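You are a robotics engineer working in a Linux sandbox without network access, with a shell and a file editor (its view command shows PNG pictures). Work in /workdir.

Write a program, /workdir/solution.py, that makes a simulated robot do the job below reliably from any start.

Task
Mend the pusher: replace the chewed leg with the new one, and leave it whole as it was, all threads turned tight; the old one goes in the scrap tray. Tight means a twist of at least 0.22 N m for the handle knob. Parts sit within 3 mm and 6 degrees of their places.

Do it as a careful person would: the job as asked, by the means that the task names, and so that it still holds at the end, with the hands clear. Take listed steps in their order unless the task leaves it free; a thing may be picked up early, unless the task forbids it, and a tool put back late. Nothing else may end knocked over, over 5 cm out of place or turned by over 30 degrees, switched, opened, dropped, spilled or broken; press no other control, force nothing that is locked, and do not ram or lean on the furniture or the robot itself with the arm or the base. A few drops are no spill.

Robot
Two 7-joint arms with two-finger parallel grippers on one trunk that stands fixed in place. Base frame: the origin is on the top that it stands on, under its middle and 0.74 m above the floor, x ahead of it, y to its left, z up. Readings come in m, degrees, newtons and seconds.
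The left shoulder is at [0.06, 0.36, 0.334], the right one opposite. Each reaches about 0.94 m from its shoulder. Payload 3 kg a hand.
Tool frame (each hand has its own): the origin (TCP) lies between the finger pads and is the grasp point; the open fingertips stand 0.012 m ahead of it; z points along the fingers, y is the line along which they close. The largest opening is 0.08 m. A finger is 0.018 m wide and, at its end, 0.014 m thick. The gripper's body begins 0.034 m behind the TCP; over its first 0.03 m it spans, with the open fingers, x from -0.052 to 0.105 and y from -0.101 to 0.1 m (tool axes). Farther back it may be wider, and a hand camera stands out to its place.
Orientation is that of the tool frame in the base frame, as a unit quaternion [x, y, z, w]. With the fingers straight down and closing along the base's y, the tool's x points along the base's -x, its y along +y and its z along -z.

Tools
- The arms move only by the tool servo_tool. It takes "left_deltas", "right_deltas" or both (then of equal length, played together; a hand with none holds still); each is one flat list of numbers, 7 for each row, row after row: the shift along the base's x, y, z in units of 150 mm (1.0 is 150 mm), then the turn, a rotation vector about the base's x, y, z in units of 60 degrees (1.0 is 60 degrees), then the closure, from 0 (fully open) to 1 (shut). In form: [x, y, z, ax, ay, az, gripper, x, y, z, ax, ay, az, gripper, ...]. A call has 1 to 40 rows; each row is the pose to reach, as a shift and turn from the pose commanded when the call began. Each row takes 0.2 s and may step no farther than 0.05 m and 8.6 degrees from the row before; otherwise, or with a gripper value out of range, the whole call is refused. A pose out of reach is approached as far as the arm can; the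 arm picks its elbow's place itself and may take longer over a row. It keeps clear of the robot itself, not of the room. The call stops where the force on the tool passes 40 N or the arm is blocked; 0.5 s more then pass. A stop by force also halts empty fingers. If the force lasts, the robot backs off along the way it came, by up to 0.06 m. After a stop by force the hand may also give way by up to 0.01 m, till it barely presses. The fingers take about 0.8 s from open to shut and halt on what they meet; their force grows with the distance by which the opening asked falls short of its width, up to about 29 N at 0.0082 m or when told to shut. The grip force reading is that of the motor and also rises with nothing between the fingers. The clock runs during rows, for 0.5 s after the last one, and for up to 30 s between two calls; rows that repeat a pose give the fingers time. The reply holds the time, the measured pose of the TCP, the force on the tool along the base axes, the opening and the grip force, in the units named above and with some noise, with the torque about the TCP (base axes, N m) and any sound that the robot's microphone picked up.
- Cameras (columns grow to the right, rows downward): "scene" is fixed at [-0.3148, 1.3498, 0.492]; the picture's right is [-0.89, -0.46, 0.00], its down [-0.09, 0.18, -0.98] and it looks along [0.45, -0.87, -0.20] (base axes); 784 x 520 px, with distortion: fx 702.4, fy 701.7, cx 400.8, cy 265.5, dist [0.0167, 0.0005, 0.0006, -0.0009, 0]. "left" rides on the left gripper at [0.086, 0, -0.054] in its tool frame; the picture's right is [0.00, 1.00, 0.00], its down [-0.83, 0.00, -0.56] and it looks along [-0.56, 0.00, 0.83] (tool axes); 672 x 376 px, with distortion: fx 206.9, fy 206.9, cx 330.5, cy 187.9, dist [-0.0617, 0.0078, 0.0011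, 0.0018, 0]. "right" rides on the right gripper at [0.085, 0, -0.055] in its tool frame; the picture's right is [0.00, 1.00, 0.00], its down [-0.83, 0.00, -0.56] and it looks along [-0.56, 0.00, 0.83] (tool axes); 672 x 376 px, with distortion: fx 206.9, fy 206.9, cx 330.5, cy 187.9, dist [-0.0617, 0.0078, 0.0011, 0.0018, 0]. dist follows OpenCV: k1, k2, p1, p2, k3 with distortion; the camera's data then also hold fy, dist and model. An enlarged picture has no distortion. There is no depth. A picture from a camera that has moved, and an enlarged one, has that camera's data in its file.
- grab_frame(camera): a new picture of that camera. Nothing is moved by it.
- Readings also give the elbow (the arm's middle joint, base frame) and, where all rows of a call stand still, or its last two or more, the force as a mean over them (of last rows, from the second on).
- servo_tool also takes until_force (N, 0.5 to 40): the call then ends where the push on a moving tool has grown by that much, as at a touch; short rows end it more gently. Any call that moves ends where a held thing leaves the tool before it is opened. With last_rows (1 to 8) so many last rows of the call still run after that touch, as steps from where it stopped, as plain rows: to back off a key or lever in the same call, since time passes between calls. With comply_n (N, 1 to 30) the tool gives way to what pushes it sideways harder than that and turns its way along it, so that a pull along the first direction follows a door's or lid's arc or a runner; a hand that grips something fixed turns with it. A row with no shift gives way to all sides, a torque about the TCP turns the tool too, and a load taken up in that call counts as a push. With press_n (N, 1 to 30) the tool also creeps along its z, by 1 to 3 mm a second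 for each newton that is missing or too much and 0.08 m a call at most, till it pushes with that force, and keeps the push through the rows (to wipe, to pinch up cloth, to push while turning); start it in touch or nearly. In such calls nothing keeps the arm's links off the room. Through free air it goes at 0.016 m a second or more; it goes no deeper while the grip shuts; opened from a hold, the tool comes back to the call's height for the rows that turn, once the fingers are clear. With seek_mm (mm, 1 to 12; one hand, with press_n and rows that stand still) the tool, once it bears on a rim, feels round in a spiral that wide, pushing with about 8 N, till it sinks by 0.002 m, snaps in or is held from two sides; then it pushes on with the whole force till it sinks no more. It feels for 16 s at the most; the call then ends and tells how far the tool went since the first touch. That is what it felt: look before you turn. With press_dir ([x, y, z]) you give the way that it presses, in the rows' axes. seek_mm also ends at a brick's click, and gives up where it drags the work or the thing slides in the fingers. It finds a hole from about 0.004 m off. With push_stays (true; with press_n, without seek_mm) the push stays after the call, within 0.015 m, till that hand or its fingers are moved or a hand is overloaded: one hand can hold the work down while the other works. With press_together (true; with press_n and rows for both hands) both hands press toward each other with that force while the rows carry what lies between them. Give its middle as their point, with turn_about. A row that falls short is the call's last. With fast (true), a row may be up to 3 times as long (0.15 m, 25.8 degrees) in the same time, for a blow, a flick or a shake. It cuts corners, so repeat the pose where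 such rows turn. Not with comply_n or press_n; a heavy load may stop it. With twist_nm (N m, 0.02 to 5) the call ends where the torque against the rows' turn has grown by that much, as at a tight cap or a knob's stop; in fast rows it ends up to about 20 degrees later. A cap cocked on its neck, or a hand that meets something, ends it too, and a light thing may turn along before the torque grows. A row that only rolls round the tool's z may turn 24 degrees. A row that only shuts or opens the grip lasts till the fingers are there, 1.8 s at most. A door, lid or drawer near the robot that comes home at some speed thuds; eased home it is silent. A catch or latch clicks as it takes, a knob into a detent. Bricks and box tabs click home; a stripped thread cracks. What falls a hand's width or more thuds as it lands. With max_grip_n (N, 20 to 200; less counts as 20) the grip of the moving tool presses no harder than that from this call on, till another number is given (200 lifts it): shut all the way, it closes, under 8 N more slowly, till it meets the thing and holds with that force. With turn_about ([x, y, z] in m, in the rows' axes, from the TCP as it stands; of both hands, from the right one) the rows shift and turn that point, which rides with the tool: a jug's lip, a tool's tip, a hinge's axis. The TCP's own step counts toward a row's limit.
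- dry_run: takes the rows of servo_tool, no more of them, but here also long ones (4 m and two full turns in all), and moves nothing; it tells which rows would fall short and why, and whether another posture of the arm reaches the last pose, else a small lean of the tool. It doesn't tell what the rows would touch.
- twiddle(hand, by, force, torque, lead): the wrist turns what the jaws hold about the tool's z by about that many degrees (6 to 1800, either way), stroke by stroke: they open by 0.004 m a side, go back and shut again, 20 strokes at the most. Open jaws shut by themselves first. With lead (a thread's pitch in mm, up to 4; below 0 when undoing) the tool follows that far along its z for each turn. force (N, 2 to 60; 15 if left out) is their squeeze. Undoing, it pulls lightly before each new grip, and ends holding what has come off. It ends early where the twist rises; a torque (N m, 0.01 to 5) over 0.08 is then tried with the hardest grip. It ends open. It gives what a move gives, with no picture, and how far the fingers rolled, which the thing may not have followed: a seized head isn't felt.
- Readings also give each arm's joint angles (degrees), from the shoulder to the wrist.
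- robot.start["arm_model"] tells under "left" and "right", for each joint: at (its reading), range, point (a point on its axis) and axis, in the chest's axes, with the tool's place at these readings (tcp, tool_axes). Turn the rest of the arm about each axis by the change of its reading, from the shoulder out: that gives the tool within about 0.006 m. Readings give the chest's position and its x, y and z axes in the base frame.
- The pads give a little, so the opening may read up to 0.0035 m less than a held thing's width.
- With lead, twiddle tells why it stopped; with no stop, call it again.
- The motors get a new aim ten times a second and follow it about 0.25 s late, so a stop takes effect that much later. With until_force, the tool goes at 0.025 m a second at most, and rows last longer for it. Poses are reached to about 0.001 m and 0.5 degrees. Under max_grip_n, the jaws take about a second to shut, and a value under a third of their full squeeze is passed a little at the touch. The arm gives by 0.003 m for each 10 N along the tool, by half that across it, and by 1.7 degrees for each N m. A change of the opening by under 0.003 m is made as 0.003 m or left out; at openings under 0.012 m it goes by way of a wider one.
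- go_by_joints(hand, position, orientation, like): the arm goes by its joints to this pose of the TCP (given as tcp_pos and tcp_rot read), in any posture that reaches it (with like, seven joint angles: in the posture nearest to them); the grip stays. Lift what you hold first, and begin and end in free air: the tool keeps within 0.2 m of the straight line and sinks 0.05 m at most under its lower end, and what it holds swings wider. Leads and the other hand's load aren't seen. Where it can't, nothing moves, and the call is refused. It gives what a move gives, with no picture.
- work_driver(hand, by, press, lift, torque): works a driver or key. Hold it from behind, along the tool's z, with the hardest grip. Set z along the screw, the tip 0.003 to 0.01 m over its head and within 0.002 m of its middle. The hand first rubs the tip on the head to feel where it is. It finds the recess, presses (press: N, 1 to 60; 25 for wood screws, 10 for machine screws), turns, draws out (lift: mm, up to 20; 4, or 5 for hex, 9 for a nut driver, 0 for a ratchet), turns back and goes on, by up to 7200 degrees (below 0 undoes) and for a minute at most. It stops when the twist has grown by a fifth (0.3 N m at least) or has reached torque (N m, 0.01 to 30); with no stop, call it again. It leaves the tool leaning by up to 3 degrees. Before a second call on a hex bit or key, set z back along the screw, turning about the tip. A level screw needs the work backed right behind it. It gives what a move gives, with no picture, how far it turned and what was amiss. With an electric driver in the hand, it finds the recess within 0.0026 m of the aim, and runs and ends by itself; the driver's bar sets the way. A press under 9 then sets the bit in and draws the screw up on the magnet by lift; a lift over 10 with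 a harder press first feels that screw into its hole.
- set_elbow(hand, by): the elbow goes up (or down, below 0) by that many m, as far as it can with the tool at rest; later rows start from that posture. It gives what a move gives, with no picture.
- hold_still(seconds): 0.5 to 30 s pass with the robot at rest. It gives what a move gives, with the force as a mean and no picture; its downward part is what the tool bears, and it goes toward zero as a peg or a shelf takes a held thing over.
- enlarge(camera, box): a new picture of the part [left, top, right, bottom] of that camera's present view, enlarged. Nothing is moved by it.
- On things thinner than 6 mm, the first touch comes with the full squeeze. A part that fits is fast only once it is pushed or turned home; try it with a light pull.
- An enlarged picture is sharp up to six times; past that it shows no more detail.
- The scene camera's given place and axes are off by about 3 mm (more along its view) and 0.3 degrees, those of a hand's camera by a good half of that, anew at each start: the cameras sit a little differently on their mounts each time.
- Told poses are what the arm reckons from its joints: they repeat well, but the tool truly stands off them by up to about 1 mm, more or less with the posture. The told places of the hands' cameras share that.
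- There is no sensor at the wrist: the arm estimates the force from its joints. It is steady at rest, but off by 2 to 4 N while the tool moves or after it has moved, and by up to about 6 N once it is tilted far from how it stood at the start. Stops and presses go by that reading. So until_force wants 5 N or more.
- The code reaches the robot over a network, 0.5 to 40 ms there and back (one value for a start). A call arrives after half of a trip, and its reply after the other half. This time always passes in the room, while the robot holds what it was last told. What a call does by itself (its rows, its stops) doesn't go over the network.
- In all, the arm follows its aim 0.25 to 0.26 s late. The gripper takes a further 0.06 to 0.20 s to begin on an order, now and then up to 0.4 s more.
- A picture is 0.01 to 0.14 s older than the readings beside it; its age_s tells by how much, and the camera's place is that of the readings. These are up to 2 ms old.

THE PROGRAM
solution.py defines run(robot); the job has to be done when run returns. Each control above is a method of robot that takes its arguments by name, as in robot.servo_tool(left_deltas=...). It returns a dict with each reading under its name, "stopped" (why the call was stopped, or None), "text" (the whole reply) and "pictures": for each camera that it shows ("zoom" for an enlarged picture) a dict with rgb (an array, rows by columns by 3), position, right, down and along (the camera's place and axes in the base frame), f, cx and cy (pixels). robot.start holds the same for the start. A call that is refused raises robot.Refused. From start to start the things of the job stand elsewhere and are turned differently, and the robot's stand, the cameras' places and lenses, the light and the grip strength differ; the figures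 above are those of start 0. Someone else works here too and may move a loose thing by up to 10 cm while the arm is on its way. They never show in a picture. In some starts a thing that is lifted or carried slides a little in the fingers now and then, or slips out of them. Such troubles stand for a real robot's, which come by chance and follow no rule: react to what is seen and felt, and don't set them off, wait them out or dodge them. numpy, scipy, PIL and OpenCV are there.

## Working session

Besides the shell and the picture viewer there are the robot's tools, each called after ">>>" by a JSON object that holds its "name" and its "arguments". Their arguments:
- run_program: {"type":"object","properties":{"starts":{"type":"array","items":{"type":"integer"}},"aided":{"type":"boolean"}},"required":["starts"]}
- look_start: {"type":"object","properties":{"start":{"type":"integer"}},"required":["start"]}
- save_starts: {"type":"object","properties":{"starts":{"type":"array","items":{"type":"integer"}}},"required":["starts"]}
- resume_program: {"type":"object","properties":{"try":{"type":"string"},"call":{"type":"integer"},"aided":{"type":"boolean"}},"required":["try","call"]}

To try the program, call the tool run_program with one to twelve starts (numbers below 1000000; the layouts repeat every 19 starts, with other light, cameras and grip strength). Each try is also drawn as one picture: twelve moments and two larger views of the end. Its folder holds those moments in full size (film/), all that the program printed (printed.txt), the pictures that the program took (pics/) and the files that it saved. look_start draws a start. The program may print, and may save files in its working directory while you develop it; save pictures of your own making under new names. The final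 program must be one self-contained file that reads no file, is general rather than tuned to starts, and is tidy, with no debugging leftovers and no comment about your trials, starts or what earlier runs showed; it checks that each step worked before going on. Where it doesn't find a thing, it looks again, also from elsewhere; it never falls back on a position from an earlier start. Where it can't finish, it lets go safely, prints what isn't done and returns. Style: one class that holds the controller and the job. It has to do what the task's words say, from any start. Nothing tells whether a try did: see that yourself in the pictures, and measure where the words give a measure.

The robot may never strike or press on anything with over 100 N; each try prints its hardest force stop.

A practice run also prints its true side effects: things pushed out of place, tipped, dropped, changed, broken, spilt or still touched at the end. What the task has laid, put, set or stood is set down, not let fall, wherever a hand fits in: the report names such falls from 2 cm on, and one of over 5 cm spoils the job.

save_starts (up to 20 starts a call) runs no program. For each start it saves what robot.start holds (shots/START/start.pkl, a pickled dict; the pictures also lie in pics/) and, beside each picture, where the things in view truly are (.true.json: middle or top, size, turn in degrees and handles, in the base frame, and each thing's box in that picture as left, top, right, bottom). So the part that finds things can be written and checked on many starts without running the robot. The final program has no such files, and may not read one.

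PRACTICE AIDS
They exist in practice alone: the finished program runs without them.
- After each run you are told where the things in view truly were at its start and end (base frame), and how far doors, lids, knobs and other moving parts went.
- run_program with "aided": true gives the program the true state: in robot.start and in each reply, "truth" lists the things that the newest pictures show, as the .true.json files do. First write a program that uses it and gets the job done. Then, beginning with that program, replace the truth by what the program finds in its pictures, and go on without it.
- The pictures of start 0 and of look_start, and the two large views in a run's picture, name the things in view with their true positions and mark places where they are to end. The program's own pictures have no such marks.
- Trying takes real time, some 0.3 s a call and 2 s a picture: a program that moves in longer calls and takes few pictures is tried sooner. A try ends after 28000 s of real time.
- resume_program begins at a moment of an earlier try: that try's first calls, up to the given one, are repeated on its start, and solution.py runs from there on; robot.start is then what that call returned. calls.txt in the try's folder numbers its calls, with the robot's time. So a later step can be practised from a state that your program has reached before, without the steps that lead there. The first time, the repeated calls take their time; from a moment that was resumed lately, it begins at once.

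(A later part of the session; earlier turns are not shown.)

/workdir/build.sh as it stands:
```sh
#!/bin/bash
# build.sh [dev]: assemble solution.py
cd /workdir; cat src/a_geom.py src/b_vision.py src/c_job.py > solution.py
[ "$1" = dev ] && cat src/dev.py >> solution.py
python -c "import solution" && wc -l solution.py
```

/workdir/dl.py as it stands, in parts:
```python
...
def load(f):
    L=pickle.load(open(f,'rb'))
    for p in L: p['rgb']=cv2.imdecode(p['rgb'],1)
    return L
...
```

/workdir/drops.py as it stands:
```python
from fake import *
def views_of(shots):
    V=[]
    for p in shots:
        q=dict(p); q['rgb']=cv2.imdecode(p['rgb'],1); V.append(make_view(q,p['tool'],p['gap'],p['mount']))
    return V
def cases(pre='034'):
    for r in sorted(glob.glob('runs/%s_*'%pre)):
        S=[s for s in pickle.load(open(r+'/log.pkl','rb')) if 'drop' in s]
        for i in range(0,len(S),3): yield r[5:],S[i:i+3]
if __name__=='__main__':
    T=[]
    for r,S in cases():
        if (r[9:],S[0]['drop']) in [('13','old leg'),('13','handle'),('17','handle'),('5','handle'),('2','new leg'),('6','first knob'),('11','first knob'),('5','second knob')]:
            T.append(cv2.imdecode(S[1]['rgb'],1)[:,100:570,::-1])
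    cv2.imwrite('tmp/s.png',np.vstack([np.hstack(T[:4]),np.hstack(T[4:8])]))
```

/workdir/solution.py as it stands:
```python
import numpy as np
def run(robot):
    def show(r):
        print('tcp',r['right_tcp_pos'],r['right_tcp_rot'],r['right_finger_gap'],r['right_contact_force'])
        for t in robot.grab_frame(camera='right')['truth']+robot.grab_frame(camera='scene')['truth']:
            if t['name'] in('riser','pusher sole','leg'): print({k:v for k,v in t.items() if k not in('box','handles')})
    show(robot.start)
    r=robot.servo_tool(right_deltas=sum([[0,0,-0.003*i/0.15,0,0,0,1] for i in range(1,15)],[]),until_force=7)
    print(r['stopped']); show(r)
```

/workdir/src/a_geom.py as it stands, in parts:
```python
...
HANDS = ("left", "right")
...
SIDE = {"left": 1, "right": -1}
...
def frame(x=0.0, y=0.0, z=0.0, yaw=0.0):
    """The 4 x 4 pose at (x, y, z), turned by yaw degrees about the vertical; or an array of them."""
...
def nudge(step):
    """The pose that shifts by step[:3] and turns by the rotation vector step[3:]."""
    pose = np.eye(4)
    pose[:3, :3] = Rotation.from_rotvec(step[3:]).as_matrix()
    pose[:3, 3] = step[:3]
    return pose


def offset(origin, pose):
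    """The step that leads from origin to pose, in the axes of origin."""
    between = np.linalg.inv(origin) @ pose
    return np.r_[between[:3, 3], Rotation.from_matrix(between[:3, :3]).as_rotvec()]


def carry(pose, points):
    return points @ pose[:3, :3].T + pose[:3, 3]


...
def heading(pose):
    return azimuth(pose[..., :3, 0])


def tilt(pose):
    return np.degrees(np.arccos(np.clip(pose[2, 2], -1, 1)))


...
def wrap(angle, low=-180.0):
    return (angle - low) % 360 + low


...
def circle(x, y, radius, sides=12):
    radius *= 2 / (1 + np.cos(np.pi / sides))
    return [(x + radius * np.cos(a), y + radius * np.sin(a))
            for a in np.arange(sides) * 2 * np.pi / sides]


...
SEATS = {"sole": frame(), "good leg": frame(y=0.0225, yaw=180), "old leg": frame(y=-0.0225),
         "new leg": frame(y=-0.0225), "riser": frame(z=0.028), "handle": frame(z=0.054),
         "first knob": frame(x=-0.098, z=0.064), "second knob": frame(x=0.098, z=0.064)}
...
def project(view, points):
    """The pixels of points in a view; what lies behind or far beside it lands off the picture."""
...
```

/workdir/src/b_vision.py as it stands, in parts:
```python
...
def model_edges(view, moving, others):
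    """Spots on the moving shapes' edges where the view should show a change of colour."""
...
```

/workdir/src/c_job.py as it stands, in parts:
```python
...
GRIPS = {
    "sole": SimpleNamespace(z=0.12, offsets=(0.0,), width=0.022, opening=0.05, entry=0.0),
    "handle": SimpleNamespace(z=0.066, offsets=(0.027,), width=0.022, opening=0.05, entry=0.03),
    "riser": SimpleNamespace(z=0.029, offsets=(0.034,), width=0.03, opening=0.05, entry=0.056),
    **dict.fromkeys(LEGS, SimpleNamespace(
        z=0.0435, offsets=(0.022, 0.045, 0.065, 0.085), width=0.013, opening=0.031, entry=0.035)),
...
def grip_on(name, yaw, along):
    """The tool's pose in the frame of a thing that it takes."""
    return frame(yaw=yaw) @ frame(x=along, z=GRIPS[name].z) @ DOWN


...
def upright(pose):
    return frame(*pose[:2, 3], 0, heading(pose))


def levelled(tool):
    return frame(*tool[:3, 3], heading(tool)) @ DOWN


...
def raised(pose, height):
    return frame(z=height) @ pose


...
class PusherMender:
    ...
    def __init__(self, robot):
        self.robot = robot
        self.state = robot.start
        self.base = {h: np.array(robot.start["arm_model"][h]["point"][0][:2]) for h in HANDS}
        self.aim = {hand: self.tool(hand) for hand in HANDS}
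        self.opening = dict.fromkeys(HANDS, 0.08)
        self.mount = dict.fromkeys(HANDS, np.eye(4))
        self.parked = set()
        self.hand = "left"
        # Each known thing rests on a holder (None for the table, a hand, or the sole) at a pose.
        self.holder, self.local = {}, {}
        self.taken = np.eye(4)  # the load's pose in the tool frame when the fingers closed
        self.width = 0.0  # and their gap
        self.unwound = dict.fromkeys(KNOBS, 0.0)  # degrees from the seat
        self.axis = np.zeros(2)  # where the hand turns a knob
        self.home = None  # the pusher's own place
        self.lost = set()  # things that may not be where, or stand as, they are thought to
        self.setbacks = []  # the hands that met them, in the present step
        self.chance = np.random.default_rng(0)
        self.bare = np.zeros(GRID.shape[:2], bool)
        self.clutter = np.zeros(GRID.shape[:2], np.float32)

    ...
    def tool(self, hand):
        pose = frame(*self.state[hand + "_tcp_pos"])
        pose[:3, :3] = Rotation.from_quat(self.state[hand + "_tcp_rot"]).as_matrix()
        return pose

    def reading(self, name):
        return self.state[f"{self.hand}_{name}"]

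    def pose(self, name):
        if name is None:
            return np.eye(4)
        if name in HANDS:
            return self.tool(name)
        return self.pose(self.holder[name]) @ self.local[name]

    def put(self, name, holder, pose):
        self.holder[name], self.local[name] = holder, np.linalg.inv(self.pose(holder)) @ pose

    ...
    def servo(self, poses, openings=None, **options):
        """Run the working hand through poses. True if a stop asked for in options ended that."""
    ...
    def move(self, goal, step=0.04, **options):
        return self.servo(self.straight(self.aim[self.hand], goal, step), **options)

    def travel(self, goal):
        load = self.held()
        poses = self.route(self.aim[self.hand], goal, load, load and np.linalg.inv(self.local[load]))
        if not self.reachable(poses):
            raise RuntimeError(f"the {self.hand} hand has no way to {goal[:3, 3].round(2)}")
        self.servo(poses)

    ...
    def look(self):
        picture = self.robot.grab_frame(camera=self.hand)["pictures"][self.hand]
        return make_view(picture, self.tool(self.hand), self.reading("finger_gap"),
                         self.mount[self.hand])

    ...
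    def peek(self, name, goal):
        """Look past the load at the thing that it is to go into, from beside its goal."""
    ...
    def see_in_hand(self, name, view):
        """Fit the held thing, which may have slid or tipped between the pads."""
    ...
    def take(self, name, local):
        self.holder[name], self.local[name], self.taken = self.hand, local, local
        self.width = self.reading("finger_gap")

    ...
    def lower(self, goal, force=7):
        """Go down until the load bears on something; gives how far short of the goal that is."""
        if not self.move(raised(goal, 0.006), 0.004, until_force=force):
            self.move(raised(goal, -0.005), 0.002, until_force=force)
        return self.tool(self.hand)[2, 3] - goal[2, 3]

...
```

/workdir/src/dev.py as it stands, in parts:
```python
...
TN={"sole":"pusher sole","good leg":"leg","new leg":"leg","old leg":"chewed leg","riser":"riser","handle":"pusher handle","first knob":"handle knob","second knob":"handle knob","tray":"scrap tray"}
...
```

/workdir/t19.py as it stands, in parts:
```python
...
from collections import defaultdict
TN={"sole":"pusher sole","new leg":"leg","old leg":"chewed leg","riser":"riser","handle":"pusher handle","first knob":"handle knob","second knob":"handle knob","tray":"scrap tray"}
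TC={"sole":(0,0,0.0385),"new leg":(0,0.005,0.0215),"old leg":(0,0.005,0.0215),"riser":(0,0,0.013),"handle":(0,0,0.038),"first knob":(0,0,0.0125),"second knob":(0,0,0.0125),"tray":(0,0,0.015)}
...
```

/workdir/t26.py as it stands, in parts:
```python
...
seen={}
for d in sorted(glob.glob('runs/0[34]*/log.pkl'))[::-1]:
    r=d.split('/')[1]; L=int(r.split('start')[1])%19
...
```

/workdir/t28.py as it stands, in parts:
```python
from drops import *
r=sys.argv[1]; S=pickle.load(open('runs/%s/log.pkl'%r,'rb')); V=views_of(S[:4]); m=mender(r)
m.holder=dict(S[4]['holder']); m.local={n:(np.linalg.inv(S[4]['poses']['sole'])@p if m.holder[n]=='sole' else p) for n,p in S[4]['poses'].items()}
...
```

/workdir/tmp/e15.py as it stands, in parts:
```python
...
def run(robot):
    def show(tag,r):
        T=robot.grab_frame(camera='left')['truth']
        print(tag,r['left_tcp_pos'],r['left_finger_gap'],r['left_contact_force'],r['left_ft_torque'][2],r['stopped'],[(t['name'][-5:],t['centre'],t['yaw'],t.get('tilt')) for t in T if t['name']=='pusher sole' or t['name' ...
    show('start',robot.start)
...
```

```bash
cd /workdir; cat > t31.py <<'EOF'
# bar insertions: truth offset of bar from sole just above the seat (sole frame), by outcome
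from drops import *
import re
for name in ('riser','handle'):
  R=[]
  for d in sorted(glob.glob('runs/0[34]*/log.pkl')):
    r=d.split('/')[1]
    if r<'031': continue
    L=open(d.replace('pkl','txt')).read().split('\n')
    lows=[(int(l.split()[0]),float(l.split()[4])) for l in L if '< lower' in l]
    S=pickle.load(open(d,'rb'))
    for i,s in enumerate(S):
        if not s.get('truth') or s['holder'].get(name) not in HANDS or len(s['fits'])!=2 or s['fits'][1][0]!='sole': continue
        nx=[l for l in lows if l[0]>s['call']]
        if not nx or nx[0][0]-s['call']>12: continue
        T={t['name']:t for t in s['truth']}; tn={'riser':'riser','handle':'pusher handle'}[name]
        if tn not in T or 'pusher sole' not in T: continue
        sole=s['fits'][1][1]; bar=s['fits'][0][1]; ax=levelled(s['tool'])[:3,:3]*[1,-1,-1]
        es=(sole[:3,3]-T['pusher sole']['centre'])@ax*1000; eb=(carry(bar,np.array([0,0,.013 if name=='riser' else .038]))-T[tn]['centre'])@ax*1000
        side=np.sign((s['tool'][:3,3]-sole[:3,3])@ax[:,1]); dd=offset(s['fits'][1][4],sole); dv=(sole[:3,3]-s['fits'][1][4][:3,3])@ax*1000
        R.append((abs(nx[0][1])>0.003,*(es-eb)[:2],(es-eb)[1]*side,wrap(2*(heading(sole)-T['pusher sole']['yaw']))/2*side,*dv[:2],dv[1]*side,np.degrees(dd[5])*side,tilt(bar)))
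  R=np.array(R); print(name,'cols: ex ey ey*side eyaw*side | dx dy dy*side dyaw*side tilt')
  for f in (0,1): print(f,(R[:,0]==f).sum(),R[R[:,0]==f,1:].mean(0).round(2),R[R[:,0]==f,1:].std(0).round(2))
EOF
python t31.py
```

```text
riser cols: ex ey ey*side eyaw*side | dx dy dy*side dyaw*side tilt
0 55 [-0.08  0.08  0.25 -0.06 -0.02  0.1   0.12 -0.02  0.4 ] [0.5  0.67 0.63 0.35 0.54 0.8  0.79 0.21 0.36]
1 3 [-0.45 -0.03  1.02 -0.16 -0.   -0.59  1.21 -0.27  0.2 ] [0.51 1.31 0.81 0.22 0.11 1.39 0.9  0.16 0.14]
handle cols: ex ey ey*side eyaw*side | dx dy dy*side dyaw*side tilt
0 54 [-0.67  0.12  0.1  -0.09 -0.33  0.02  0.03 -0.03  0.54] [0.64 0.62 0.62 0.42 0.71 0.53 0.53 0.18 0.33]
1 37 [-1.14  0.33 -0.11 -0.18 -0.25  0.23 -0.23 -0.01  1.03] [0.63 0.67 0.74 0.41 0.68 0.71 0.71 0.27 1.33]
```

```bash
cd /workdir && cat > t32.py <<'EOF'
# cache peek shots
from drops import *
out=[]
for d in sorted(glob.glob('runs/0[34]*/log.pkl')):
    r=d.split('/')[1]
    if r<'031': continue
    L=open(d.replace('pkl','txt')).read().split('\n')
    lows=[(int(l.split()[0]),float(l.split()[4])) for l in L if '< lower' in l]
    S=pickle.load(open(d,'rb'))
    for name in BARS:
      for i,s in enumerate(S):
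        if not s.get('truth') or s['holder'].get(name) not in HANDS or len(s['fits'])!=2 or s['fits'][1][0]!='sole': continue
        nx=[l for l in lows if l[0]>s['call']]
        if not nx or nx[0][0]-s['call']>12: continue
        T={t['name']:t for t in s['truth']}; tn={'riser':'riser','handle':'pusher handle'}[name]
        if tn not in T or 'pusher sole' not in T: continue
        out.append(dict(run=r,name=name,s=s,nxt=S[i+1],low=nx[0][1],T=T,tn=tn))
pickle.dump(out,open('tmp/peeks.pkl','wb')); print(len(out))
T=[]
for o in [o for o in out if o['name']=='handle' and abs(o['low'])>.003][::7][:4]+[o for o in out if o['name']=='riser' and abs(o['low'])>.003][:2]:
    s=o['s']; v=views_of([s])[0]; f=s['fits'][1]; P=f[5]; mv=[(SHAPES[n],f[1]@np.linalg.inv(P['sole'])@P[n]) for n in f[6]]; ot=[(SHAPES[n],P[n]) for n in P if n not in f[6]]
    im=cv2.resize(np.uint8(cv2.imdecode(s['rgb'],1)[...,::-1]),None,fx=2,fy=2,interpolation=cv2.INTER_CUBIC)
    for sc,o2,c in ((mv,ot,(0,255,0)),([(SHAPES[o['name']],s['fits'][0][1])],mv,(255,255,0))):
        for p in project(v,model_edges(v,sc,o2)[0]): cv2.circle(im,tuple(np.int32(p*2+.5)),1,c,-1)
    T.append(im[60:680,400:940])
cv2.imwrite('tmp/s.png',np.vstack([np.hstack(T[:3]),np.hstack(T[3:6])]))
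EOF
python t32.py
```

```text
149
```

View /workdir/tmp/s.png

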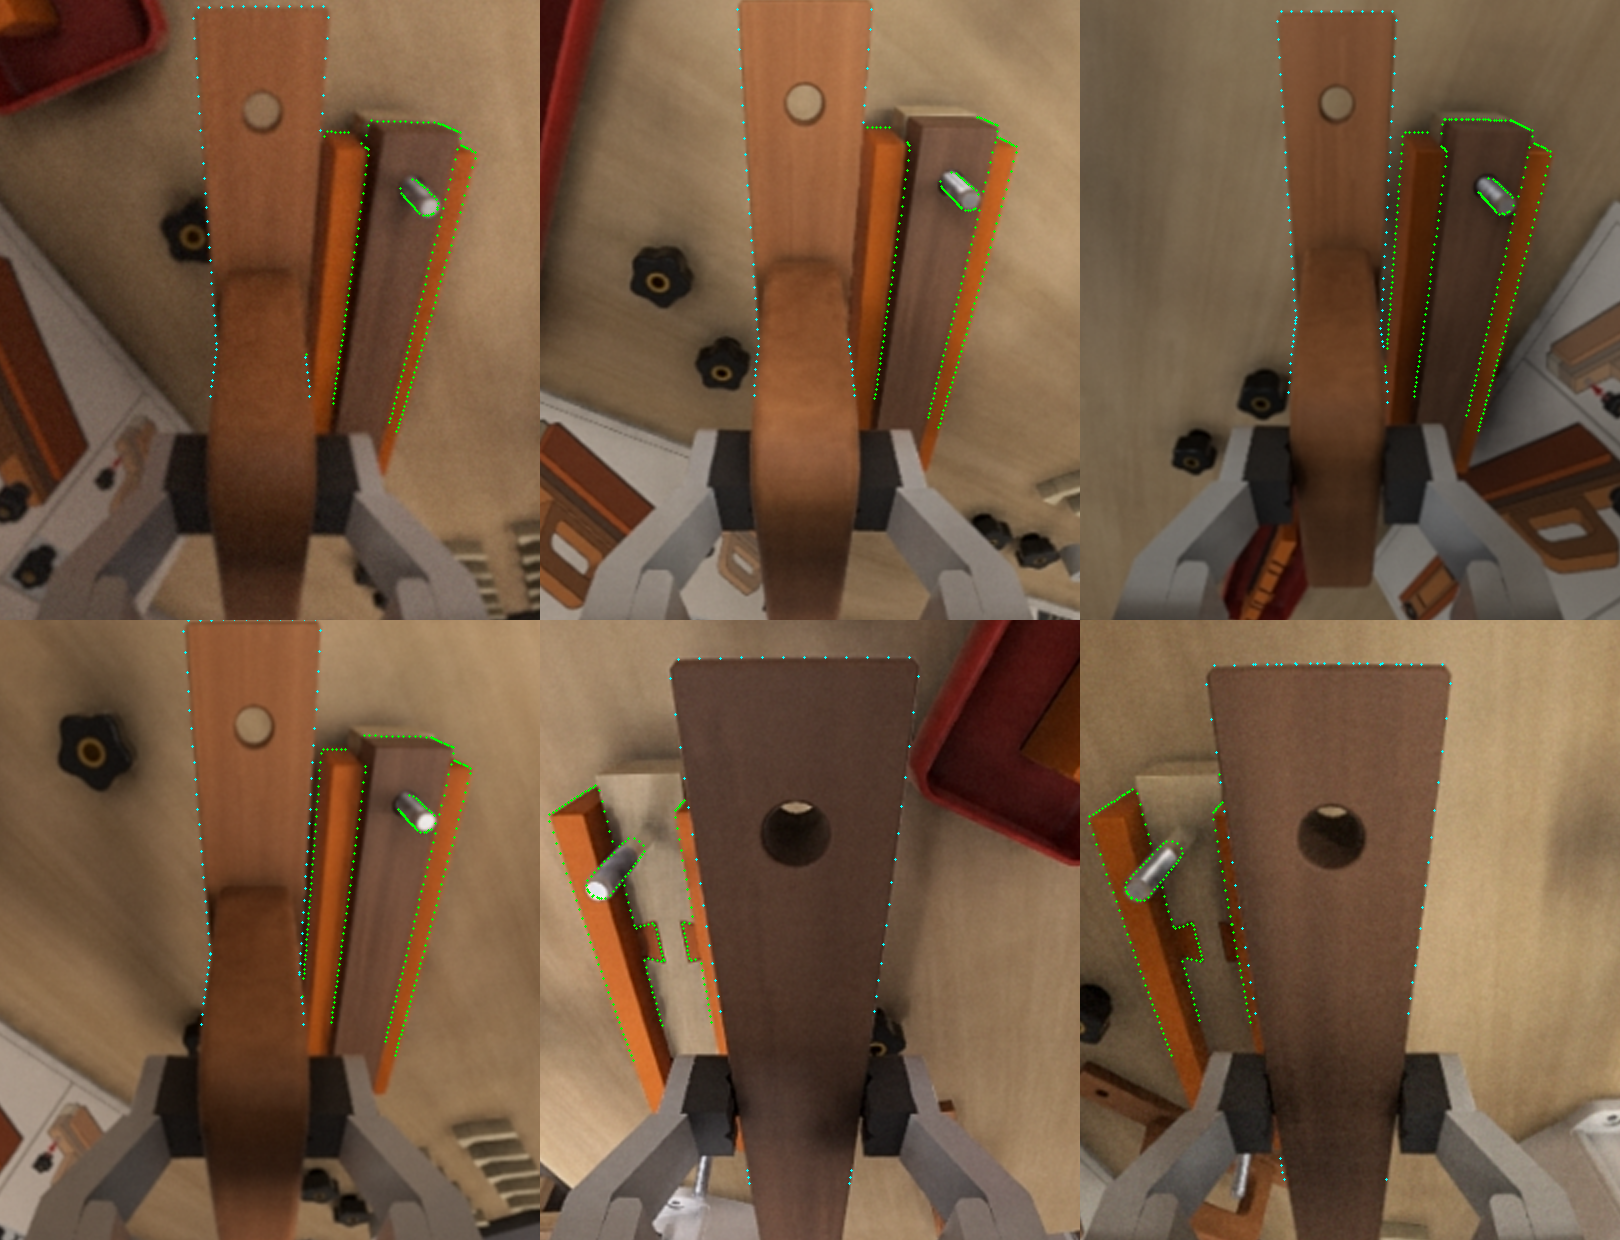

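```bash
cd /workdir && cat > tmp/e17.py <<'EOF'

import base64
class Exp(Dev):
    def setup(s,name):
        s.__dict__.update(pickle.loads(base64.b64decode(STATE))); s.hand='right'; s.aim={h:s.tool(h) for h in HANDS}; s.opening={'left':.08,'right':0}; s.parked={'left'}
        s.look(); T={t['name']:t for t in s.robot.truth}; t=T['pusher sole']
        s.holder={}; s.local={}
        s.put('sole',None,frame(*t['centre'][:2],0,t['yaw']))
        for n in ['good leg','new leg']+['riser']*(name=='handle'): s.holder[n]='sole'; s.local[n]=SEATS[n]
        s.take(name,np.linalg.inv(grip_on(name,0,GRIPS[name].offsets[0]))); s.lost=set()
    def info(s,name,tag,aim,before):
        e=offset(aim,s.tool(s.hand)); tq=np.array(s.reading('ft_torque'))@aim[:3,:3]; F=s.reading('contact_force')[2]
        s.see_in_hand(name,s.look()); d=offset(before,s.local[name]); T={t['name']:t for t in s.robot.truth}
        t=T[TN[name]]
        return '%s ez %.1f ep %.1f Ty %.2f Fz %.1f tilt %.1f (%s)'%(tag,e[2]*1000,np.degrees(e[4]),tq[1],F,np.degrees(d[4]),t['tilt']),np.degrees(d[4])
    def mend(s):
        name=NAME; s.setup(name); style=GRIPS[name]
        seat=SEATS[name]@frame(yaw=180*(abs(wrap(heading(s.pose(name))-heading(s.pose('sole'))))>90))
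        top=0.077-SEATS[name][2,3]
        for dx,dy,dyaw in OFFS:
            s.peek('sole',s.pose('sole')@seat)
            goal=upright(s.pose('sole'))@seat@frame(dx/1000,dy/1000,0,dyaw)@np.linalg.inv(s.local[name]); before=s.local[name]; s0=s.pose('sole')
            s.travel(raised(goal,style.entry+.004)); s.move(raised(goal,top+0.002),0.004)
            out=[]; s.move(raised(goal,top-0.003),0.001); out.append(s.info(name,'A',raised(goal,top-0.003),before)[0])
            s.servo(WIG(raised(goal,top-0.003))); s.move(raised(goal,top-0.007),0.001)
            a,t=s.info(name,'B',raised(goal,top-0.007),before); out.append(a)
            if abs(t)<0.7: out.append('low %.1f'%(1000*s.lower(goal)))
            print((dx,dy,dyaw),*out,sep=' | ')
            s.move(raised(goal,style.entry),0.008)
def WIG(p):
    k=np.arange(1,37); r=0.003*k/36
    return [p@frame(a*np.cos(i*2*np.pi/8),a*np.sin(i*2*np.pi/8),0.002*i/36,330*a*np.sin(i*2*np.pi/11)) for i,a in zip(k,r)]+[raised(p,-0.002)]*2
MENDER=Exp
EOF
cat > mk17.py <<'EOF'
import pickle,base64,sys,glob,zlib
S=pickle.load(open(sorted(glob.glob('runs/%s/state_*.pkl'%sys.argv[1]))[-1],'rb'))
import numpy as np
print("STATE=%r\nNAME=%r\nOFFS=%s"%(base64.b64encode(pickle.dumps({k:S[k] for k in('mount','bare','clutter')})),sys.argv[2],sys.argv[3]))
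EOF
./build.sh dev; sed -i 's/robot.start\["arm_model"\]\[h\]\["point"\]\[0\]\[:2\]/(0.06, 0.36 * SIDE[h])/' solution.py; (python mk17.py 045_start108 riser "[(0,0,0),(0,0,0),(2,0,0),(-2,0,0),(0,2,0),(0,-2,0),(0,0,1.2),(0,0,-1.2),(0,1.4,0.8),(0,-1.4,0.8),(2,2,0),(-2,1,-1)]"; cat tmp/e17.py) >> solution.py
```

```text
1866 solution.py
```

>>> {"name": "resume_program", "arguments": {"try": "044_start108", "call": 406, "aided": true}}

```text
start 108: the program ran to its end; ended at 663 s after 71 calls; force stops 0; side effects: pb riser is still touched; pb leg does not stay where it was left; picture: runs/047_start108/film.png
truly, at the start (base frame, m): pusher sole middle [0.363, 0.052, 0.039], turned -132.0 degrees; leg middle [0.129, -0.098, 0.022], turned 168.0 degrees; leg middle [0.377, 0.04, 0.022], turned 48.0 degrees; riser middle [0.363, 0.052, 0.041], turned -132.0 degrees; pusher handle middle [0.363, 0.052, 0.092], turned -132.0 degrees; handle knob middle [0.429, 0.124, 0.076], turned -132.0 degrees; handle knob middle [0.297, -0.022, 0.076], turned -132.0 degrees; chewed leg middle [0.35, 0.063, 0.022], turned -132.0 degrees; scrap top [0.32, -0.352, 0.004], turned 94.0 degrees; pusher leaflet middle [0.58, 0.022, 0.133], turned -90.0 degrees; clamp knob middle [0.4, 0.352, 0.013], turned -70.0 degrees; scrap tray middle [0.32, -0.352, 0.015], turned 94.0 degrees; clamp knob middle [0.4, 0.427, 0.013], turned -90.0 degrees; feather middle [0.308, 0.368, 0.008], turned -90.0 degrees
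truly, at the end (base frame, m): pusher sole middle [0.386, -0.013, 0.069], turned -128.0 degrees; leg middle [0.371, -0.003, 0.052], turned -128.0 degrees; leg middle [0.4, -0.025, 0.052], turned 52.0 degrees; riser middle [0.392, -0.018, 0.116], turned -132.0 degrees; pusher handle middle [0.221, 0.142, 0.038], turned -83.0 degrees; handle knob middle [0.341, 0.241, 0.013], turned 121.0 degrees; handle knob middle [0.38, -0.097, 0.013], turned 124.0 degrees; chewed leg middle [0.322, -0.355, 0.026], turned -86.0 degrees; scrap top [0.32, -0.352, 0.004], turned 94.0 degrees; pusher leaflet middle [0.58, 0.022, 0.133], turned -90.0 degrees; scrap tray middle [0.32, -0.352, 0.015], turned 94.0 degrees; clamp knob middle [0.4, 0.352, 0.013], turned -70.0 degrees; feather middle [0.308, 0.368, 0.008], turned -90.0 degrees; feather board leaflet middle [0.594, 0.72, 0.133], turned -90.0 degrees; feather middle [0.225, 0.367, 0.008], turned -88.0 degrees
(0, 0, 0) | A ez 0.1 ep 0.1 Ty 0.03 Fz -1.5 tilt 0.0 (0) | B ez -0.6 ep 0.1 Ty 0.48 Fz -1.6 tilt 0.5 (0) | low -0.7
(0, 0, 0) | A ez 0.1 ep 0.1 Ty 0.17 Fz -2.3 tilt -0.0 (0) | B ez -0.5 ep -0.1 Ty 0.02 Fz -2.1 tilt -0.5 (0) | low -0.7
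(2, 0, 0) | A ez -1.6 ep -0.4 Ty -0.26 Fz 1.9 tilt -0.1 (0) | B ez -0.2 ep -0.0 Ty -0.10 Fz -1.1 tilt -0.5 (1) | low -0.4
(-2, 0, 0) | A ez -2.2 ep 0.0 Ty 0.03 Fz 2.8 tilt -0.0 (0) | B ez -0.5 ep -0.2 Ty 0.02 Fz -1.8 tilt 4.3 (0)
(0, 2, 0) | A ez -2.8 ep -0.0 Ty 0.48 Fz 5.5 tilt -0.0 (0) | B ez -0.6 ep -0.3 Ty -0.10 Fz -0.2 tilt 0.6 (3) | low 35.2
FAILED lution.py", line 1849, in g
    try: r=f(s,*a,**k)
           ~^^^^^^^^^^
  File "solution.py", line 1017, in peek
    self.find(name, view)
    ~~~~~~~~~^^^^^^^^^^^^
  File "solution.py", line 928, in find
    raise RuntimeError(f"the {name} is out of sight")
RuntimeError: the sole is out of sight
```

```bash
cd /workdir && cat > tmp/e18.py <<'EOF'
class Exp2(Exp):
    def mend(s):
        name=NAME; s.setup(name); style=GRIPS[name]
        seat=SEATS[name]@frame(yaw=180*(abs(wrap(heading(s.pose(name))-heading(s.pose('sole'))))>90))
        top=0.077-SEATS[name][2,3]
        for kind,vals in OFFS:
            s.peek('sole',s.pose('sole')@seat); before=s.local[name]; first=True; out=[]
            for v in vals:
                dx,n,f=np.array(kind)*v/1000
                goal=upright(s.pose('sole'))@seat@frame(dx,(n+f)/2,0,np.degrees((n-f)/0.196))@np.linalg.inv(s.local[name])
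                if first: s.travel(raised(goal,style.entry+.004)); first=False
                s.servo([raised(goal,top+0.005)]*2+[raised(goal,top+0.002)])
                e0=offset(goal,s.tool(s.hand)); t0=np.array(s.reading('ft_torque'))@goal[:3,:3]; f0=s.reading('contact_force')[2]
                s.servo([raised(goal,top-0.001),raised(goal,top-0.0035)]); e=offset(goal,s.tool(s.hand)); t=np.array(s.reading('ft_torque'))@goal[:3,:3]
                out.append('%g: short %.1f p %.2f Ty %.2f F %.1f e(%.1f %.1f %.1f)'%(v,5.5-1000*(e[2]-e0[2]),np.degrees(e[4]-e0[4]),t[1]-t0[1],s.reading('contact_force')[2]-f0,e[0]*1000,e[1]*1000,np.degrees(e[5])))
                s.servo([raised(goal,top+0.005)])
            s.move(raised(goal,style.entry),0.008)
            print(kind,s.info(name,'end',raised(goal,style.entry),before)[0],*out,sep='\n  ')
MENDER=Exp2
EOF
cat > mk.sh <<'EOF'
./build.sh dev >/dev/null; sed -i 's/robot.start\["arm_model"\]\[h\]\["point"\]\[0\]\[:2\]/(0.06, 0.36 * SIDE[h])/' solution.py; (python mk17.py "$1" "$2" "$3"; cat tmp/e17.py $4) >> solution.py
EOF
bash mk.sh 045_start108 riser "[(k,[0,1,-1,2,-2,3,-3]) for k in ((1,0,0),(0,1,0),(0,0,1))]" tmp/e18.py
```

```text
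(no output)
```

>>> {"name": "resume_program", "arguments": {"try": "044_start108", "call": 406, "aided": true}}

```text
start 108: the program ran to its end; ended at 633 s after 85 calls; force stops 0; side effects: pb riser is still touched; picture: runs/048_start108/film.png
truly, at the start (base frame, m): pusher sole middle [0.363, 0.052, 0.039], turned -132.0 degrees; leg middle [0.129, -0.098, 0.022], turned 168.0 degrees; leg middle [0.377, 0.04, 0.022], turned 48.0 degrees; riser middle [0.363, 0.052, 0.041], turned -132.0 degrees; pusher handle middle [0.363, 0.052, 0.092], turned -132.0 degrees; handle knob middle [0.429, 0.124, 0.076], turned -132.0 degrees; handle knob middle [0.297, -0.022, 0.076], turned -132.0 degrees; chewed leg middle [0.35, 0.063, 0.022], turned -132.0 degrees; scrap top [0.32, -0.352, 0.004], turned 94.0 degrees; pusher leaflet middle [0.58, 0.022, 0.133], turned -90.0 degrees; clamp knob middle [0.4, 0.352, 0.013], turned -70.0 degrees; scrap tray middle [0.32, -0.352, 0.015], turned 94.0 degrees; clamp knob middle [0.4, 0.427, 0.013], turned -90.0 degrees; feather middle [0.308, 0.368, 0.008], turned -90.0 degrees
truly, at the end (base frame, m): pusher sole middle [0.365, 0.049, 0.039], turned -129.0 degrees; leg middle [0.352, 0.06, 0.022], turned -129.0 degrees; leg middle [0.379, 0.038, 0.022], turned 51.0 degrees; riser middle [0.366, 0.049, 0.097], turned -128.0 degrees; pusher handle middle [0.221, 0.142, 0.038], turned -83.0 degrees; handle knob middle [0.341, 0.241, 0.013], turned 121.0 degrees; handle knob middle [0.38, -0.097, 0.013], turned 124.0 degrees; chewed leg middle [0.322, -0.355, 0.026], turned -86.0 degrees; scrap top [0.32, -0.352, 0.004], turned 94.0 degrees; pusher leaflet middle [0.58, 0.022, 0.133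], turned -90.0 degrees; clamp knob middle [0.4, 0.352, 0.013], turned -70.0 degrees; feather middle [0.308, 0.368, 0.008], turned -90.0 degrees; feather middle [0.225, 0.367, 0.008], turned -88.0 degrees; scrap tray middle [0.32, -0.352, 0.015], turned 94.0 degrees; feather middle [0.309, 0.416, 0.008], turned -93.0 degrees; feather middle [0.226, 0.415, 0.008], turned -91.0 degrees
(1, 0, 0)
  end ez 1.4 ep -0.1 Ty 0.01 Fz -2.4 tilt -0.2 (0)
  0: short 0.1 p -0.05 Ty -0.09 F 1.1 e(-0.5 0.1 -0.1)
  1: short -0.2 p -0.05 Ty 0.08 F -0.4 e(0.2 0.3 -0.1)
  -1: short 1.4 p 0.00 Ty 0.08 F 5.7 e(0.4 0.4 -0.1)
  2: short 1.5 p 0.00 Ty 0.19 F 2.8 e(-0.8 -0.4 -0.2)
  -2: short 4.1 p -0.36 Ty -0.10 F 7.0 e(-0.1 0.1 -0.1)
  3: short 2.2 p -0.15 Ty 0.01 F 1.3 e(-1.1 0.4 -0.2)
  -3: short 4.0 p -0.10 Ty 0.21 F 8.4 e(-0.1 -0.0 -0.2)
(0, 1, 0)
  end ez 0.6 ep -0.0 Ty 0.08 Fz -2.6 tilt -0.9 (2)
  0: short 0.7 p -0.15 Ty -0.30 F 1.7 e(-0.0 0.7 -0.0)
  1: short 0.2 p -0.05 Ty 0.01 F 3.1 e(-0.6 -0.2 -0.1)
  -1: short 2.0 p -0.41 Ty -0.07 F 5.7 e(-0.6 -0.4 -0.1)
  2: short 1.8 p 0.31 Ty 0.38 F 6.0 e(-0.5 0.7 -0.3)
  -2: short 2.6 p -0.26 Ty -0.42 F 6.3 e(-0.4 -0.2 0.0)
  3: short 2.3 p 0.26 Ty 0.03 F 7.0 e(-0.4 0.5 -0.2)
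  -3: short 1.7 p 0.51 Ty 0.37 F 4.5 e(-0.1 -0.1 -0.0)
(0, 0, 1)
  end ez 0.5 ep -0.1 Ty 0.14 Fz -4.1 tilt 0.5 (0)
  0: short 0.2 p -0.05 Ty -0.34 F -0.1 e(-1.2 -0.1 -0.2)
  1: short 3.3 p -0.56 Ty -0.22 F 5.2 e(-1.7 -0.2 0.0)
  -1: short 0.6 p 0.16 Ty 0.08 F -1.0 e(-1.1 0.2 0.1)
  2: short 3.0 p -0.62 Ty -0.21 F 4.0 e(-0.9 0.4 -0.3)
  -2: short -0.3 p -0.52 Ty 0.03 F -0.8 e(-0.7 0.3 0.0)
  3: short 2.9 p -0.20 Ty 0.11 F 7.4 e(-1.4 -0.2 -0.1)
  -3: short 0.1 p -0.41 Ty 0.30 F 1.0 e(-0.5 0.1 -0.0)
```

```bash
cd /workdir && cat > tmp/e19.py <<'EOF'
def wig(p,v):
    i=np.arange(1,39)
    if v==0:
        r=0.0035*np.minimum(i/28,1)
        return [p@frame(a*np.cos(k*2*np.pi/8),a*np.sin(k*2*np.pi/8),0,300*a*np.sin(k*2*np.pi/13)) for k,a in zip(i,r)]+[p]*2
    if v==1:
        r=0.0035*np.minimum(i/24,1)
        A=[p@frame(a*np.cos(k*2*np.pi/8),a*np.sin(k*2*np.pi/8)) for k,a in zip(i[:26],r)]
        return A+[p@frame(yaw=y) for y in (0,.7,1.4,1.8,1.2,.4,-.4,-1.2,-1.8,-1.4,-.7,0,0)]
class Exp3(Exp):
    def sink(s,goal):
        z=s.tool(s.hand)[2,3]-s.aim[s.hand][2,3]*0; z0=s.last
        s.servo([goal]); s.last=(s.tool(s.hand)-goal)[2,3]*1000
        return s.last
    def mend(s):
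        name=NAME; s.setup(name); style=GRIPS[name]; s.last=0
        seat=SEATS[name]@frame(yaw=180*(abs(wrap(heading(s.pose(name))-heading(s.pose('sole'))))>90))
        top=0.077-SEATS[name][2,3]; rng=np.random.default_rng(1)
        for k in range(OFFS):
            v=k%2
            if v==0: dx,n,f=rng.normal(0,1.5,3).clip(-3,3)
            s.peek('sole',s.pose('sole')@seat); s.taken=s.local[name]; s0=s.pose('sole')
            goal=upright(s.pose('sole'))@seat@frame(dx/1000,(n+f)/2000,0,np.degrees((n-f)/196))@np.linalg.inv(s.local[name])
            s.travel(raised(goal,style.entry+.004)); s.move(raised(goal,top+0.005),0.004)
            b=s.sink(raised(goal,top+0.002)); out=['v%d %.1f %.1f %.1f hand %.1f base %.1f'%(v,dx,n,f,np.degrees(s.local[name][2,0]),b)]; wigs=0; ok=True
            for d in (3.5,7,11):
                e=s.sink(raised(goal,top-d/1000))-b; out.append('%.1f'%e)
                if e>1.1:
                    if wigs: ok=False; break
                    wigs+=1; s.servo(wig(raised(goal,top-d/1000),v)); out.append('W %.1f'%((s.tool(s.hand)-raised(goal,top-d/1000))[2,3]*1000-b))
            s.look(); T={t['name']:t for t in s.robot.truth}; t=T[TN[name]]
            out.append('%s true tilt %s foot %.0f'%(ok,t['tilt'],1000*t['foot_top_z'][0]))
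            print(*out,sep=' | ')
            s.move(raised(goal,style.entry),0.008)
MENDER=Exp3
EOF
bash mk.sh 045_start108 riser 24 tmp/e19.py
```

```text
(no output)
```

>>> {"name": "resume_program", "arguments": {"try": "044_start108", "call": 406, "aided": true}}

```text
start 108: the program ran to its end; ended at 885 s after 303 calls; force stops 0; side effects: pb riser is still touched; picture: runs/049_start108/film.png
truly, at the start (base frame, m): pusher sole middle [0.363, 0.052, 0.039], turned -132.0 degrees; leg middle [0.129, -0.098, 0.022], turned 168.0 degrees; leg middle [0.377, 0.04, 0.022], turned 48.0 degrees; riser middle [0.363, 0.052, 0.041], turned -132.0 degrees; pusher handle middle [0.363, 0.052, 0.092], turned -132.0 degrees; handle knob middle [0.429, 0.124, 0.076], turned -132.0 degrees; handle knob middle [0.297, -0.022, 0.076], turned -132.0 degrees; chewed leg middle [0.35, 0.063, 0.022], turned -132.0 degrees; scrap top [0.32, -0.352, 0.004], turned 94.0 degrees; pusher leaflet middle [0.58, 0.022, 0.133], turned -90.0 degrees; clamp knob middle [0.4, 0.352, 0.013], turned -70.0 degrees; scrap tray middle [0.32, -0.352, 0.015], turned 94.0 degrees; clamp knob middle [0.4, 0.427, 0.013], turned -90.0 degrees; feather middle [0.308, 0.368, 0.008], turned -90.0 degrees
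truly, at the end (base frame, m): pusher sole middle [0.382, 0.039, 0.039], turned -130.0 degrees; leg middle [0.368, 0.05, 0.022], turned -130.0 degrees; leg middle [0.395, 0.027, 0.022], turned 50.0 degrees; riser middle [0.382, 0.039, 0.098], turned -130.0 degrees; pusher handle middle [0.221, 0.142, 0.038], turned -83.0 degrees; handle knob middle [0.341, 0.241, 0.013], turned 121.0 degrees; handle knob middle [0.38, -0.097, 0.013], turned 124.0 degrees; chewed leg middle [0.322, -0.355, 0.026], turned -86.0 degrees; scrap top [0.32, -0.352, 0.004], turned 94.0 degrees; pusher leaflet middle [0.58, 0.022, 0.133], turned -90.0 degrees; clamp knob middle [0.4, 0.352, 0.013], turned -70.0 degrees; feather middle [0.308, 0.368, 0.008], turned -90.0 degrees; scrap tray middle [0.32, -0.352, 0.015], turned 94.0 degrees; feather middle [0.225, 0.367, 0.008], turned -88.0 degrees; feather middle [0.309, 0.416, 0.008], turned -93.0 degrees; clamp knob middle [0.4, 0.427, 0.013], turned -90.0 degrees
v0 0.5 1.2 0.5 hand -0.0 base -0.4 | 1.1 | W 0.3 | 0.8 | -0.1 | True true tilt 0 foot 66
v1 0.5 1.2 0.5 hand -0.0 base 0.1 | 0.5 | 0.0 | 0.3 | True true tilt 0 foot 67
v0 -2.0 1.4 0.7 hand -0.1 base 0.1 | 2.5 | W -0.8 | -0.9 | -0.7 | True true tilt 0 foot 66
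v1 -2.0 1.4 0.7 hand -0.4 base -0.3 | 3.0 | W 0.0 | -0.9 | -0.1 | True true tilt 0 foot 66
v0 -0.8 0.9 0.5 hand -0.9 base 0.1 | 0.3 | -0.6 | -0.2 | True true tilt 0 foot 66
v1 -0.8 0.9 0.5 hand -0.9 base -0.1 | 0.2 | -0.5 | 0.1 | True true tilt 1 foot 66
v0 0.4 0.0 0.8 hand -0.8 base 0.1 | 0.6 | 1.3 | W -0.5 | -1.0 | True true tilt 2 foot 63
v1 0.4 0.0 0.8 hand 0.8 base -0.3 | 0.6 | 1.7 | W -0.2 | 0.2 | True true tilt 2 foot 65
v0 -1.1 -0.2 -0.7 hand 1.5 base -0.2 | 0.5 | 0.4 | 0.1 | True true tilt 1 foot 66
v1 -1.1 -0.2 -0.7 hand 1.7 base -0.1 | 0.3 | 0.3 | 0.0 | True true tilt 1 foot 66
v0 0.9 0.1 -0.4 hand 1.8 base 0.3 | -0.4 | -0.7 | -0.1 | True true tilt 0 foot 67
v1 0.9 0.1 -0.4 hand 1.9 base 0.5 | -0.4 | -0.6 | 0.0 | True true tilt 0 foot 67
v0 -1.2 -0.4 0.0 hand 1.8 base 0.5 | -0.1 | 1.6 | W -1.1 | -0.5 | True true tilt 2 foot 64
v1 -1.2 -0.4 0.0 hand 2.7 base 0.1 | 0.1 | 0.3 | 0.4 | True true tilt 1 foot 67
v0 -0.4 1.9 1.5 hand 2.9 base 0.4 | 1.7 | W -1.2 | -0.6 | -0.8 | True true tilt 2 foot 62
v1 -0.4 1.9 1.5 hand 1.3 base -0.4 | 3.4 | W -0.4 | 0.0 | 0.3 | True true tilt 1 foot 65
v0 -3.0 -2.8 -0.3 hand 1.6 base -0.2 | 2.8 | W -0.9 | 0.2 | -0.1 | True true tilt 0 foot 66
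v1 -3.0 -2.8 -0.3 hand 1.1 base -0.0 | 3.2 | W -0.9 | -0.7 | -0.9 | True true tilt 3 foot 58
v0 -0.6 0.3 0.3 hand -0.8 base 0.4 | -1.1 | -0.3 | -0.9 | True true tilt 1 foot 63
v1 -0.6 0.3 0.3 hand -1.4 base 0.4 | 0.7 | 0.9 | 0.2 | True true tilt 5 foot 60
v0 3.0 -1.7 -0.6 hand 1.2 base -0.2 | 1.6 | W -0.2 | -0.1 | 0.5 | True true tilt 1 foot 67
v1 3.0 -1.7 -0.6 hand 1.3 base -0.2 | 1.9 | W 0.3 | -0.1 | 0.0 | True true tilt 1 foot 67
v0 3.0 1.0 1.0 hand 1.2 base 0.1 | 2.3 | W -0.6 | -0.7 | -0.3 | True true tilt 0 foot 67
v1 3.0 1.0 1.0 hand 1.2 base -0.2 | 3.0 | W -0.2 | -0.7 | -0.2 | True true tilt 0 foot 66
```

```bash
cd /workdir && cat > t33.py <<'EOF'
from drops import *
T=[]
for r in sys.argv[2:]:
  S=pickle.load(open('runs/%s/log.pkl'%r,'rb')); name=sys.argv[1]; TN={'riser':'riser','handle':'pusher handle'}[name]
  for s in S[1:]:
    if (s['tool']@np.linalg.inv(grip_on(name,0,0)))[2,3]>0.078 or s['holder'].get(name) not in HANDS: continue
    t=[t for t in s['truth'] if t['name']==TN][0]; true=np.degrees((t['centre'][2]-t['size'][2]/2-t['foot_top_z'][0])/0.12)
    v=views_of([s])[0]; P=s['poses']; ot=[(SHAPES[n],P[n]) for n in P if n!=name]; loc=np.linalg.inv(s['tool'])@P[name]; sc=[(SHAPES[name],np.eye(4))]
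    pit=lambda p: np.degrees((p[:3,:3].T@s['tool'][:3,2])[0]*0+ (p[2,0]))
    a=fit([v],sc,ot,P[name],IN_HAND,(10,5,3,2))
    F=[fit([v],sc,ot,s['tool']@nudge([0,0,0,0,l,0])@loc,(0.001,0.0005,0.001,0.003,0.02,0.003),(3,2)) for l in np.arange(-0.075,0.08,0.025)]
    b=max(F,key=lambda f:f[1])
    print(s['call'],'true %.1f (%d) | old %.1f %.2f | new %.1f %.2f |'%(true,t['tilt'],pit(a[0]),a[1],pit(b[0]),b[1]),' '.join('%.1f:%.2f'%(pit(f[0]),f[1]) for f in F))
    if abs(abs(pit(a[0]))-true)>1 or true>4:
        im=cv2.resize(np.uint8(cv2.imdecode(s['rgb'],1)[...,::-1]),None,fx=2,fy=2,interpolation=cv2.INTER_CUBIC)
        for p in project(v,model_edges(v,[(SHAPES[name],a[0])],ot)[0]): cv2.circle(im,tuple(np.int32(p*2+.5)),1,(0,255,0),-1)
        cv2.putText(im,str(s['call']),(470,60),0,.7,(0,255,255)); T.append(im[30:560,460:860])
if T: cv2.imwrite('tmp/s.png',np.hstack(T[:4]))
EOF
python t33.py riser 047_start108 049_start108 | cut -c1-150
```

```text
9 true 0.5 (0) | old 0.2 0.92 | new -0.6 0.95 | -2.4:0.89 -1.4:0.85 -0.6:0.95 0.2:0.92 0.8:0.92 1.5:0.92 2.2:0.00
12 true 0.0 (0) | old 0.2 0.80 | new -1.7 0.90 | -2.6:0.75 -1.7:0.90 -1.1:0.60 0.1:0.80 1.0:0.50 1.6:0.78 3.1:0.00
23 true 0.0 (0) | old 0.4 0.89 | new 1.6 0.91 | -2.4:0.76 -1.8:0.77 -0.4:0.89 0.3:0.89 1.0:0.86 1.6:0.91 2.2:0.00
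26 true 0.0 (0) | old 0.8 0.89 | new -1.5 0.80 | -4.1:0.07 -1.5:0.80 -0.5:0.67 0.4:0.72 1.9:0.77 2.6:0.76 2.6:0.00
37 true 0.5 (0) | old 0.0 0.92 | new -0.1 0.92 | -3.3:0.54 -1.7:0.88 -0.8:0.88 -0.1:0.92 0.6:0.92 1.1:0.00 1.8:0.00
40 true 1.4 (1) | old 0.9 0.84 | new 1.8 0.84 | -4.0:0.29 -1.9:0.59 -1.1:0.53 0.6:0.79 1.8:0.84 2.6:0.00 2.8:0.00
51 true 0.0 (0) | old 0.2 0.85 | new 0.0 0.85 | -2.9:0.67 -1.5:0.69 -0.8:0.80 0.0:0.85 0.7:0.85 1.4:0.85 2.0:0.00
54 true 0.0 (0) | old 0.3 0.80 | new -2.0 0.92 | -2.0:0.92 -2.4:0.44 -0.7:0.67 0.1:0.80 0.8:0.75 3.1:0.80 3.2:0.00
63 true 0.0 (0) | old 0.2 0.87 | new 0.5 0.82 | -3.5:0.43 -1.2:0.77 -0.9:0.80 0.5:0.82 1.2:0.82 2.1:0.76 2.7:0.00
66 true 2.4 (3) | old -0.8 0.87 | new -1.1 0.87 | -3.9:0.85 -3.0:0.79 -2.1:0.71 -1.1:0.87 1.2:0.79 1.5:0.00 2.4:0.00
13 true 0.0 (0) | old 0.2 0.88 | new 1.1 0.88 | -2.3:0.83 -2.4:0.71 -0.7:0.82 0.1:0.88 1.1:0.88 2.0:0.80 3.0:0.00
25 true 0.5 (0) | old 1.0 0.92 | new 1.9 0.92 | -2.3:0.72 -1.3:0.76 -0.6:0.73 1.3:0.92 1.9:0.92 2.5:0.87 3.3:0.00
38 true 0.5 (0) | old 0.2 0.82 | new -1.2 0.87 | -2.3:0.57 -1.2:0.87 -0.5:0.81 0.3:0.81 1.0:0.79 1.8:0.74 3.1:0.64
51 true 0.5 (0) | old 0.2 0.76 | new 1.8 0.84 | -3.2:0.50 -1.5:0.67 -0.8:0.75 0.2:0.74 1.1:0.80 1.8:0.84 3.8:0.00
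63 true 0.5 (0) | old 0.1 0.72 | new 1.4 0.86 | -2.3:0.69 -1.2:0.71 -0.6:0.70 0.1:0.73 1.4:0.86 2.4:0.73 3.9:0.00
75 true 0.5 (1) | old 0.0 0.80 | new -1.6 0.88 | -2.4:0.77 -1.6:0.88 -0.9:0.78 -0.0:0.79 0.6:0.80 2.5:0.13 4.0:0.00
88 true 2.4 (2) | old -1.7 0.82 | new -3.0 0.82 | -3.0:0.82 -2.3:0.79 -1.7:0.79 -0.8:0.79 1.1:0.79 2.1:0.00 4.1:0.00
101 true 1.9 (2) | old -0.5 0.92 | new -0.4 0.96 | -2.5:0.92 -1.7:0.92 -1.0:0.92 -0.4:0.96 0.2:0.91 2.7:0.83 4.9:0.00
113 true 1.0 (1) | old -0.1 0.92 | new 0.5 0.93 | -2.2:0.92 -1.4:0.92 -0.6:0.92 0.0:0.92 0.5:0.93 1.6:0.81 3.6:0.00
125 true 1.0 (1) | old -0.2 0.92 | new 0.4 0.93 | -2.4:0.92 -1.5:0.92 -0.8:0.92 -0.1:0.92 0.4:0.93 1.3:0.92 3.6:0.00
137 true 0.5 (0) | old 0.2 0.92 | new 0.9 0.93 | -2.1:0.89 -1.2:0.92 -0.5:0.92 0.3:0.92 0.9:0.93 1.7:0.90 3.8:0.00
149 true 0.5 (0) | old 0.4 0.84 | new -1.1 0.92 | -1.9:0.89 -1.1:0.92 -0.4:0.89 0.5:0.84 1.1:0.86 2.9:0.77 3.6:0.00
162 true 1.9 (2) | old -0.7 0.67 | new 1.1 0.79 | -2.8:0.68 -2.0:0.68 -1.2:0.64 -0.4:0.62 1.1:0.79 1.7:0.68 2.8:0.00
174 true 1.0 (1) | old 0.1 0.92 | new -1.2 0.92 | -2.0:0.92 -1.2:0.92 -0.5:0.92 0.2:0.92 0.9:0.92 1.6:0.87 3.9:0.57
187 true 1.9 (2) | old 1.8 0.78 | new 4.2 0.85 | -2.3:0.33 -0.9:0.29 -0.3:0.56 1.7:0.73 2.3:0.81 3.2:0.71 4.2:0.85
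200 true 1.0 (1) | old -0.4 0.92 | new 0.3 0.93 | -2.6:0.89 -1.8:0.92 -1.0:0.92 -0.3:0.92 0.3:0.93 1.1:0.86 3.9:0.00
213 true 0.5 (0) | old 0.4 0.94 | new 0.1 0.91 | -3.3:0.45 -2.1:0.83 0.1:0.91 0.8:0.90 1.5:0.84 2.5:0.76 3.3:0.00
226 true 2.9 (3) | old 1.4 0.92 | new 1.4 0.92 | -4.0:0.21 -2.5:0.31 -1.2:0.67 1.4:0.92 2.1:0.92 2.7:0.91 3.3:0.83
238 true 1.0 (1) | old 0.6 0.75 | new 1.5 0.69 | -3.4:0.17 -2.1:0.58 -0.4:0.66 0.3:0.65 1.5:0.69 2.8:0.63 3.6:0.00
250 true 4.8 (5) | old -1.1 0.88 | new -2.9 0.94 | -4.4:0.92 -3.7:0.92 -2.9:0.94 -0.8:0.88 -0.2:0.00 2.1:0.00 2.9:0.00
263 true 1.0 (1) | old -0.2 0.92 | new 0.1 0.96 | -2.0:0.92 -1.2:0.92 -0.5:0.92 0.1:0.96 1.0:0.88 1.8:0.88 2.7:0.00
276 true 0.5 (1) | old 0.9 0.87 | new -1.7 0.92 | -1.7:0.92 -0.9:0.92 -0.2:0.92 0.3:0.91 1.2:0.92 2.9:0.75 3.7:0.00
289 true 0.5 (0) | old -0.1 0.87 | new 0.0 0.88 | -3.8:0.50 -2.5:0.48 -0.5:0.87 0.0:0.88 0.7:0.87 3.6:0.48 4.1:0.00
302 true 0.5 (0) | old -0.1 0.87 | new -0.1 0.88 | -2.6:0.70 -1.6:0.78 -0.7:0.86 -0.1:0.88 0.8:0.86 1.7:0.87 4.2:0.63
```

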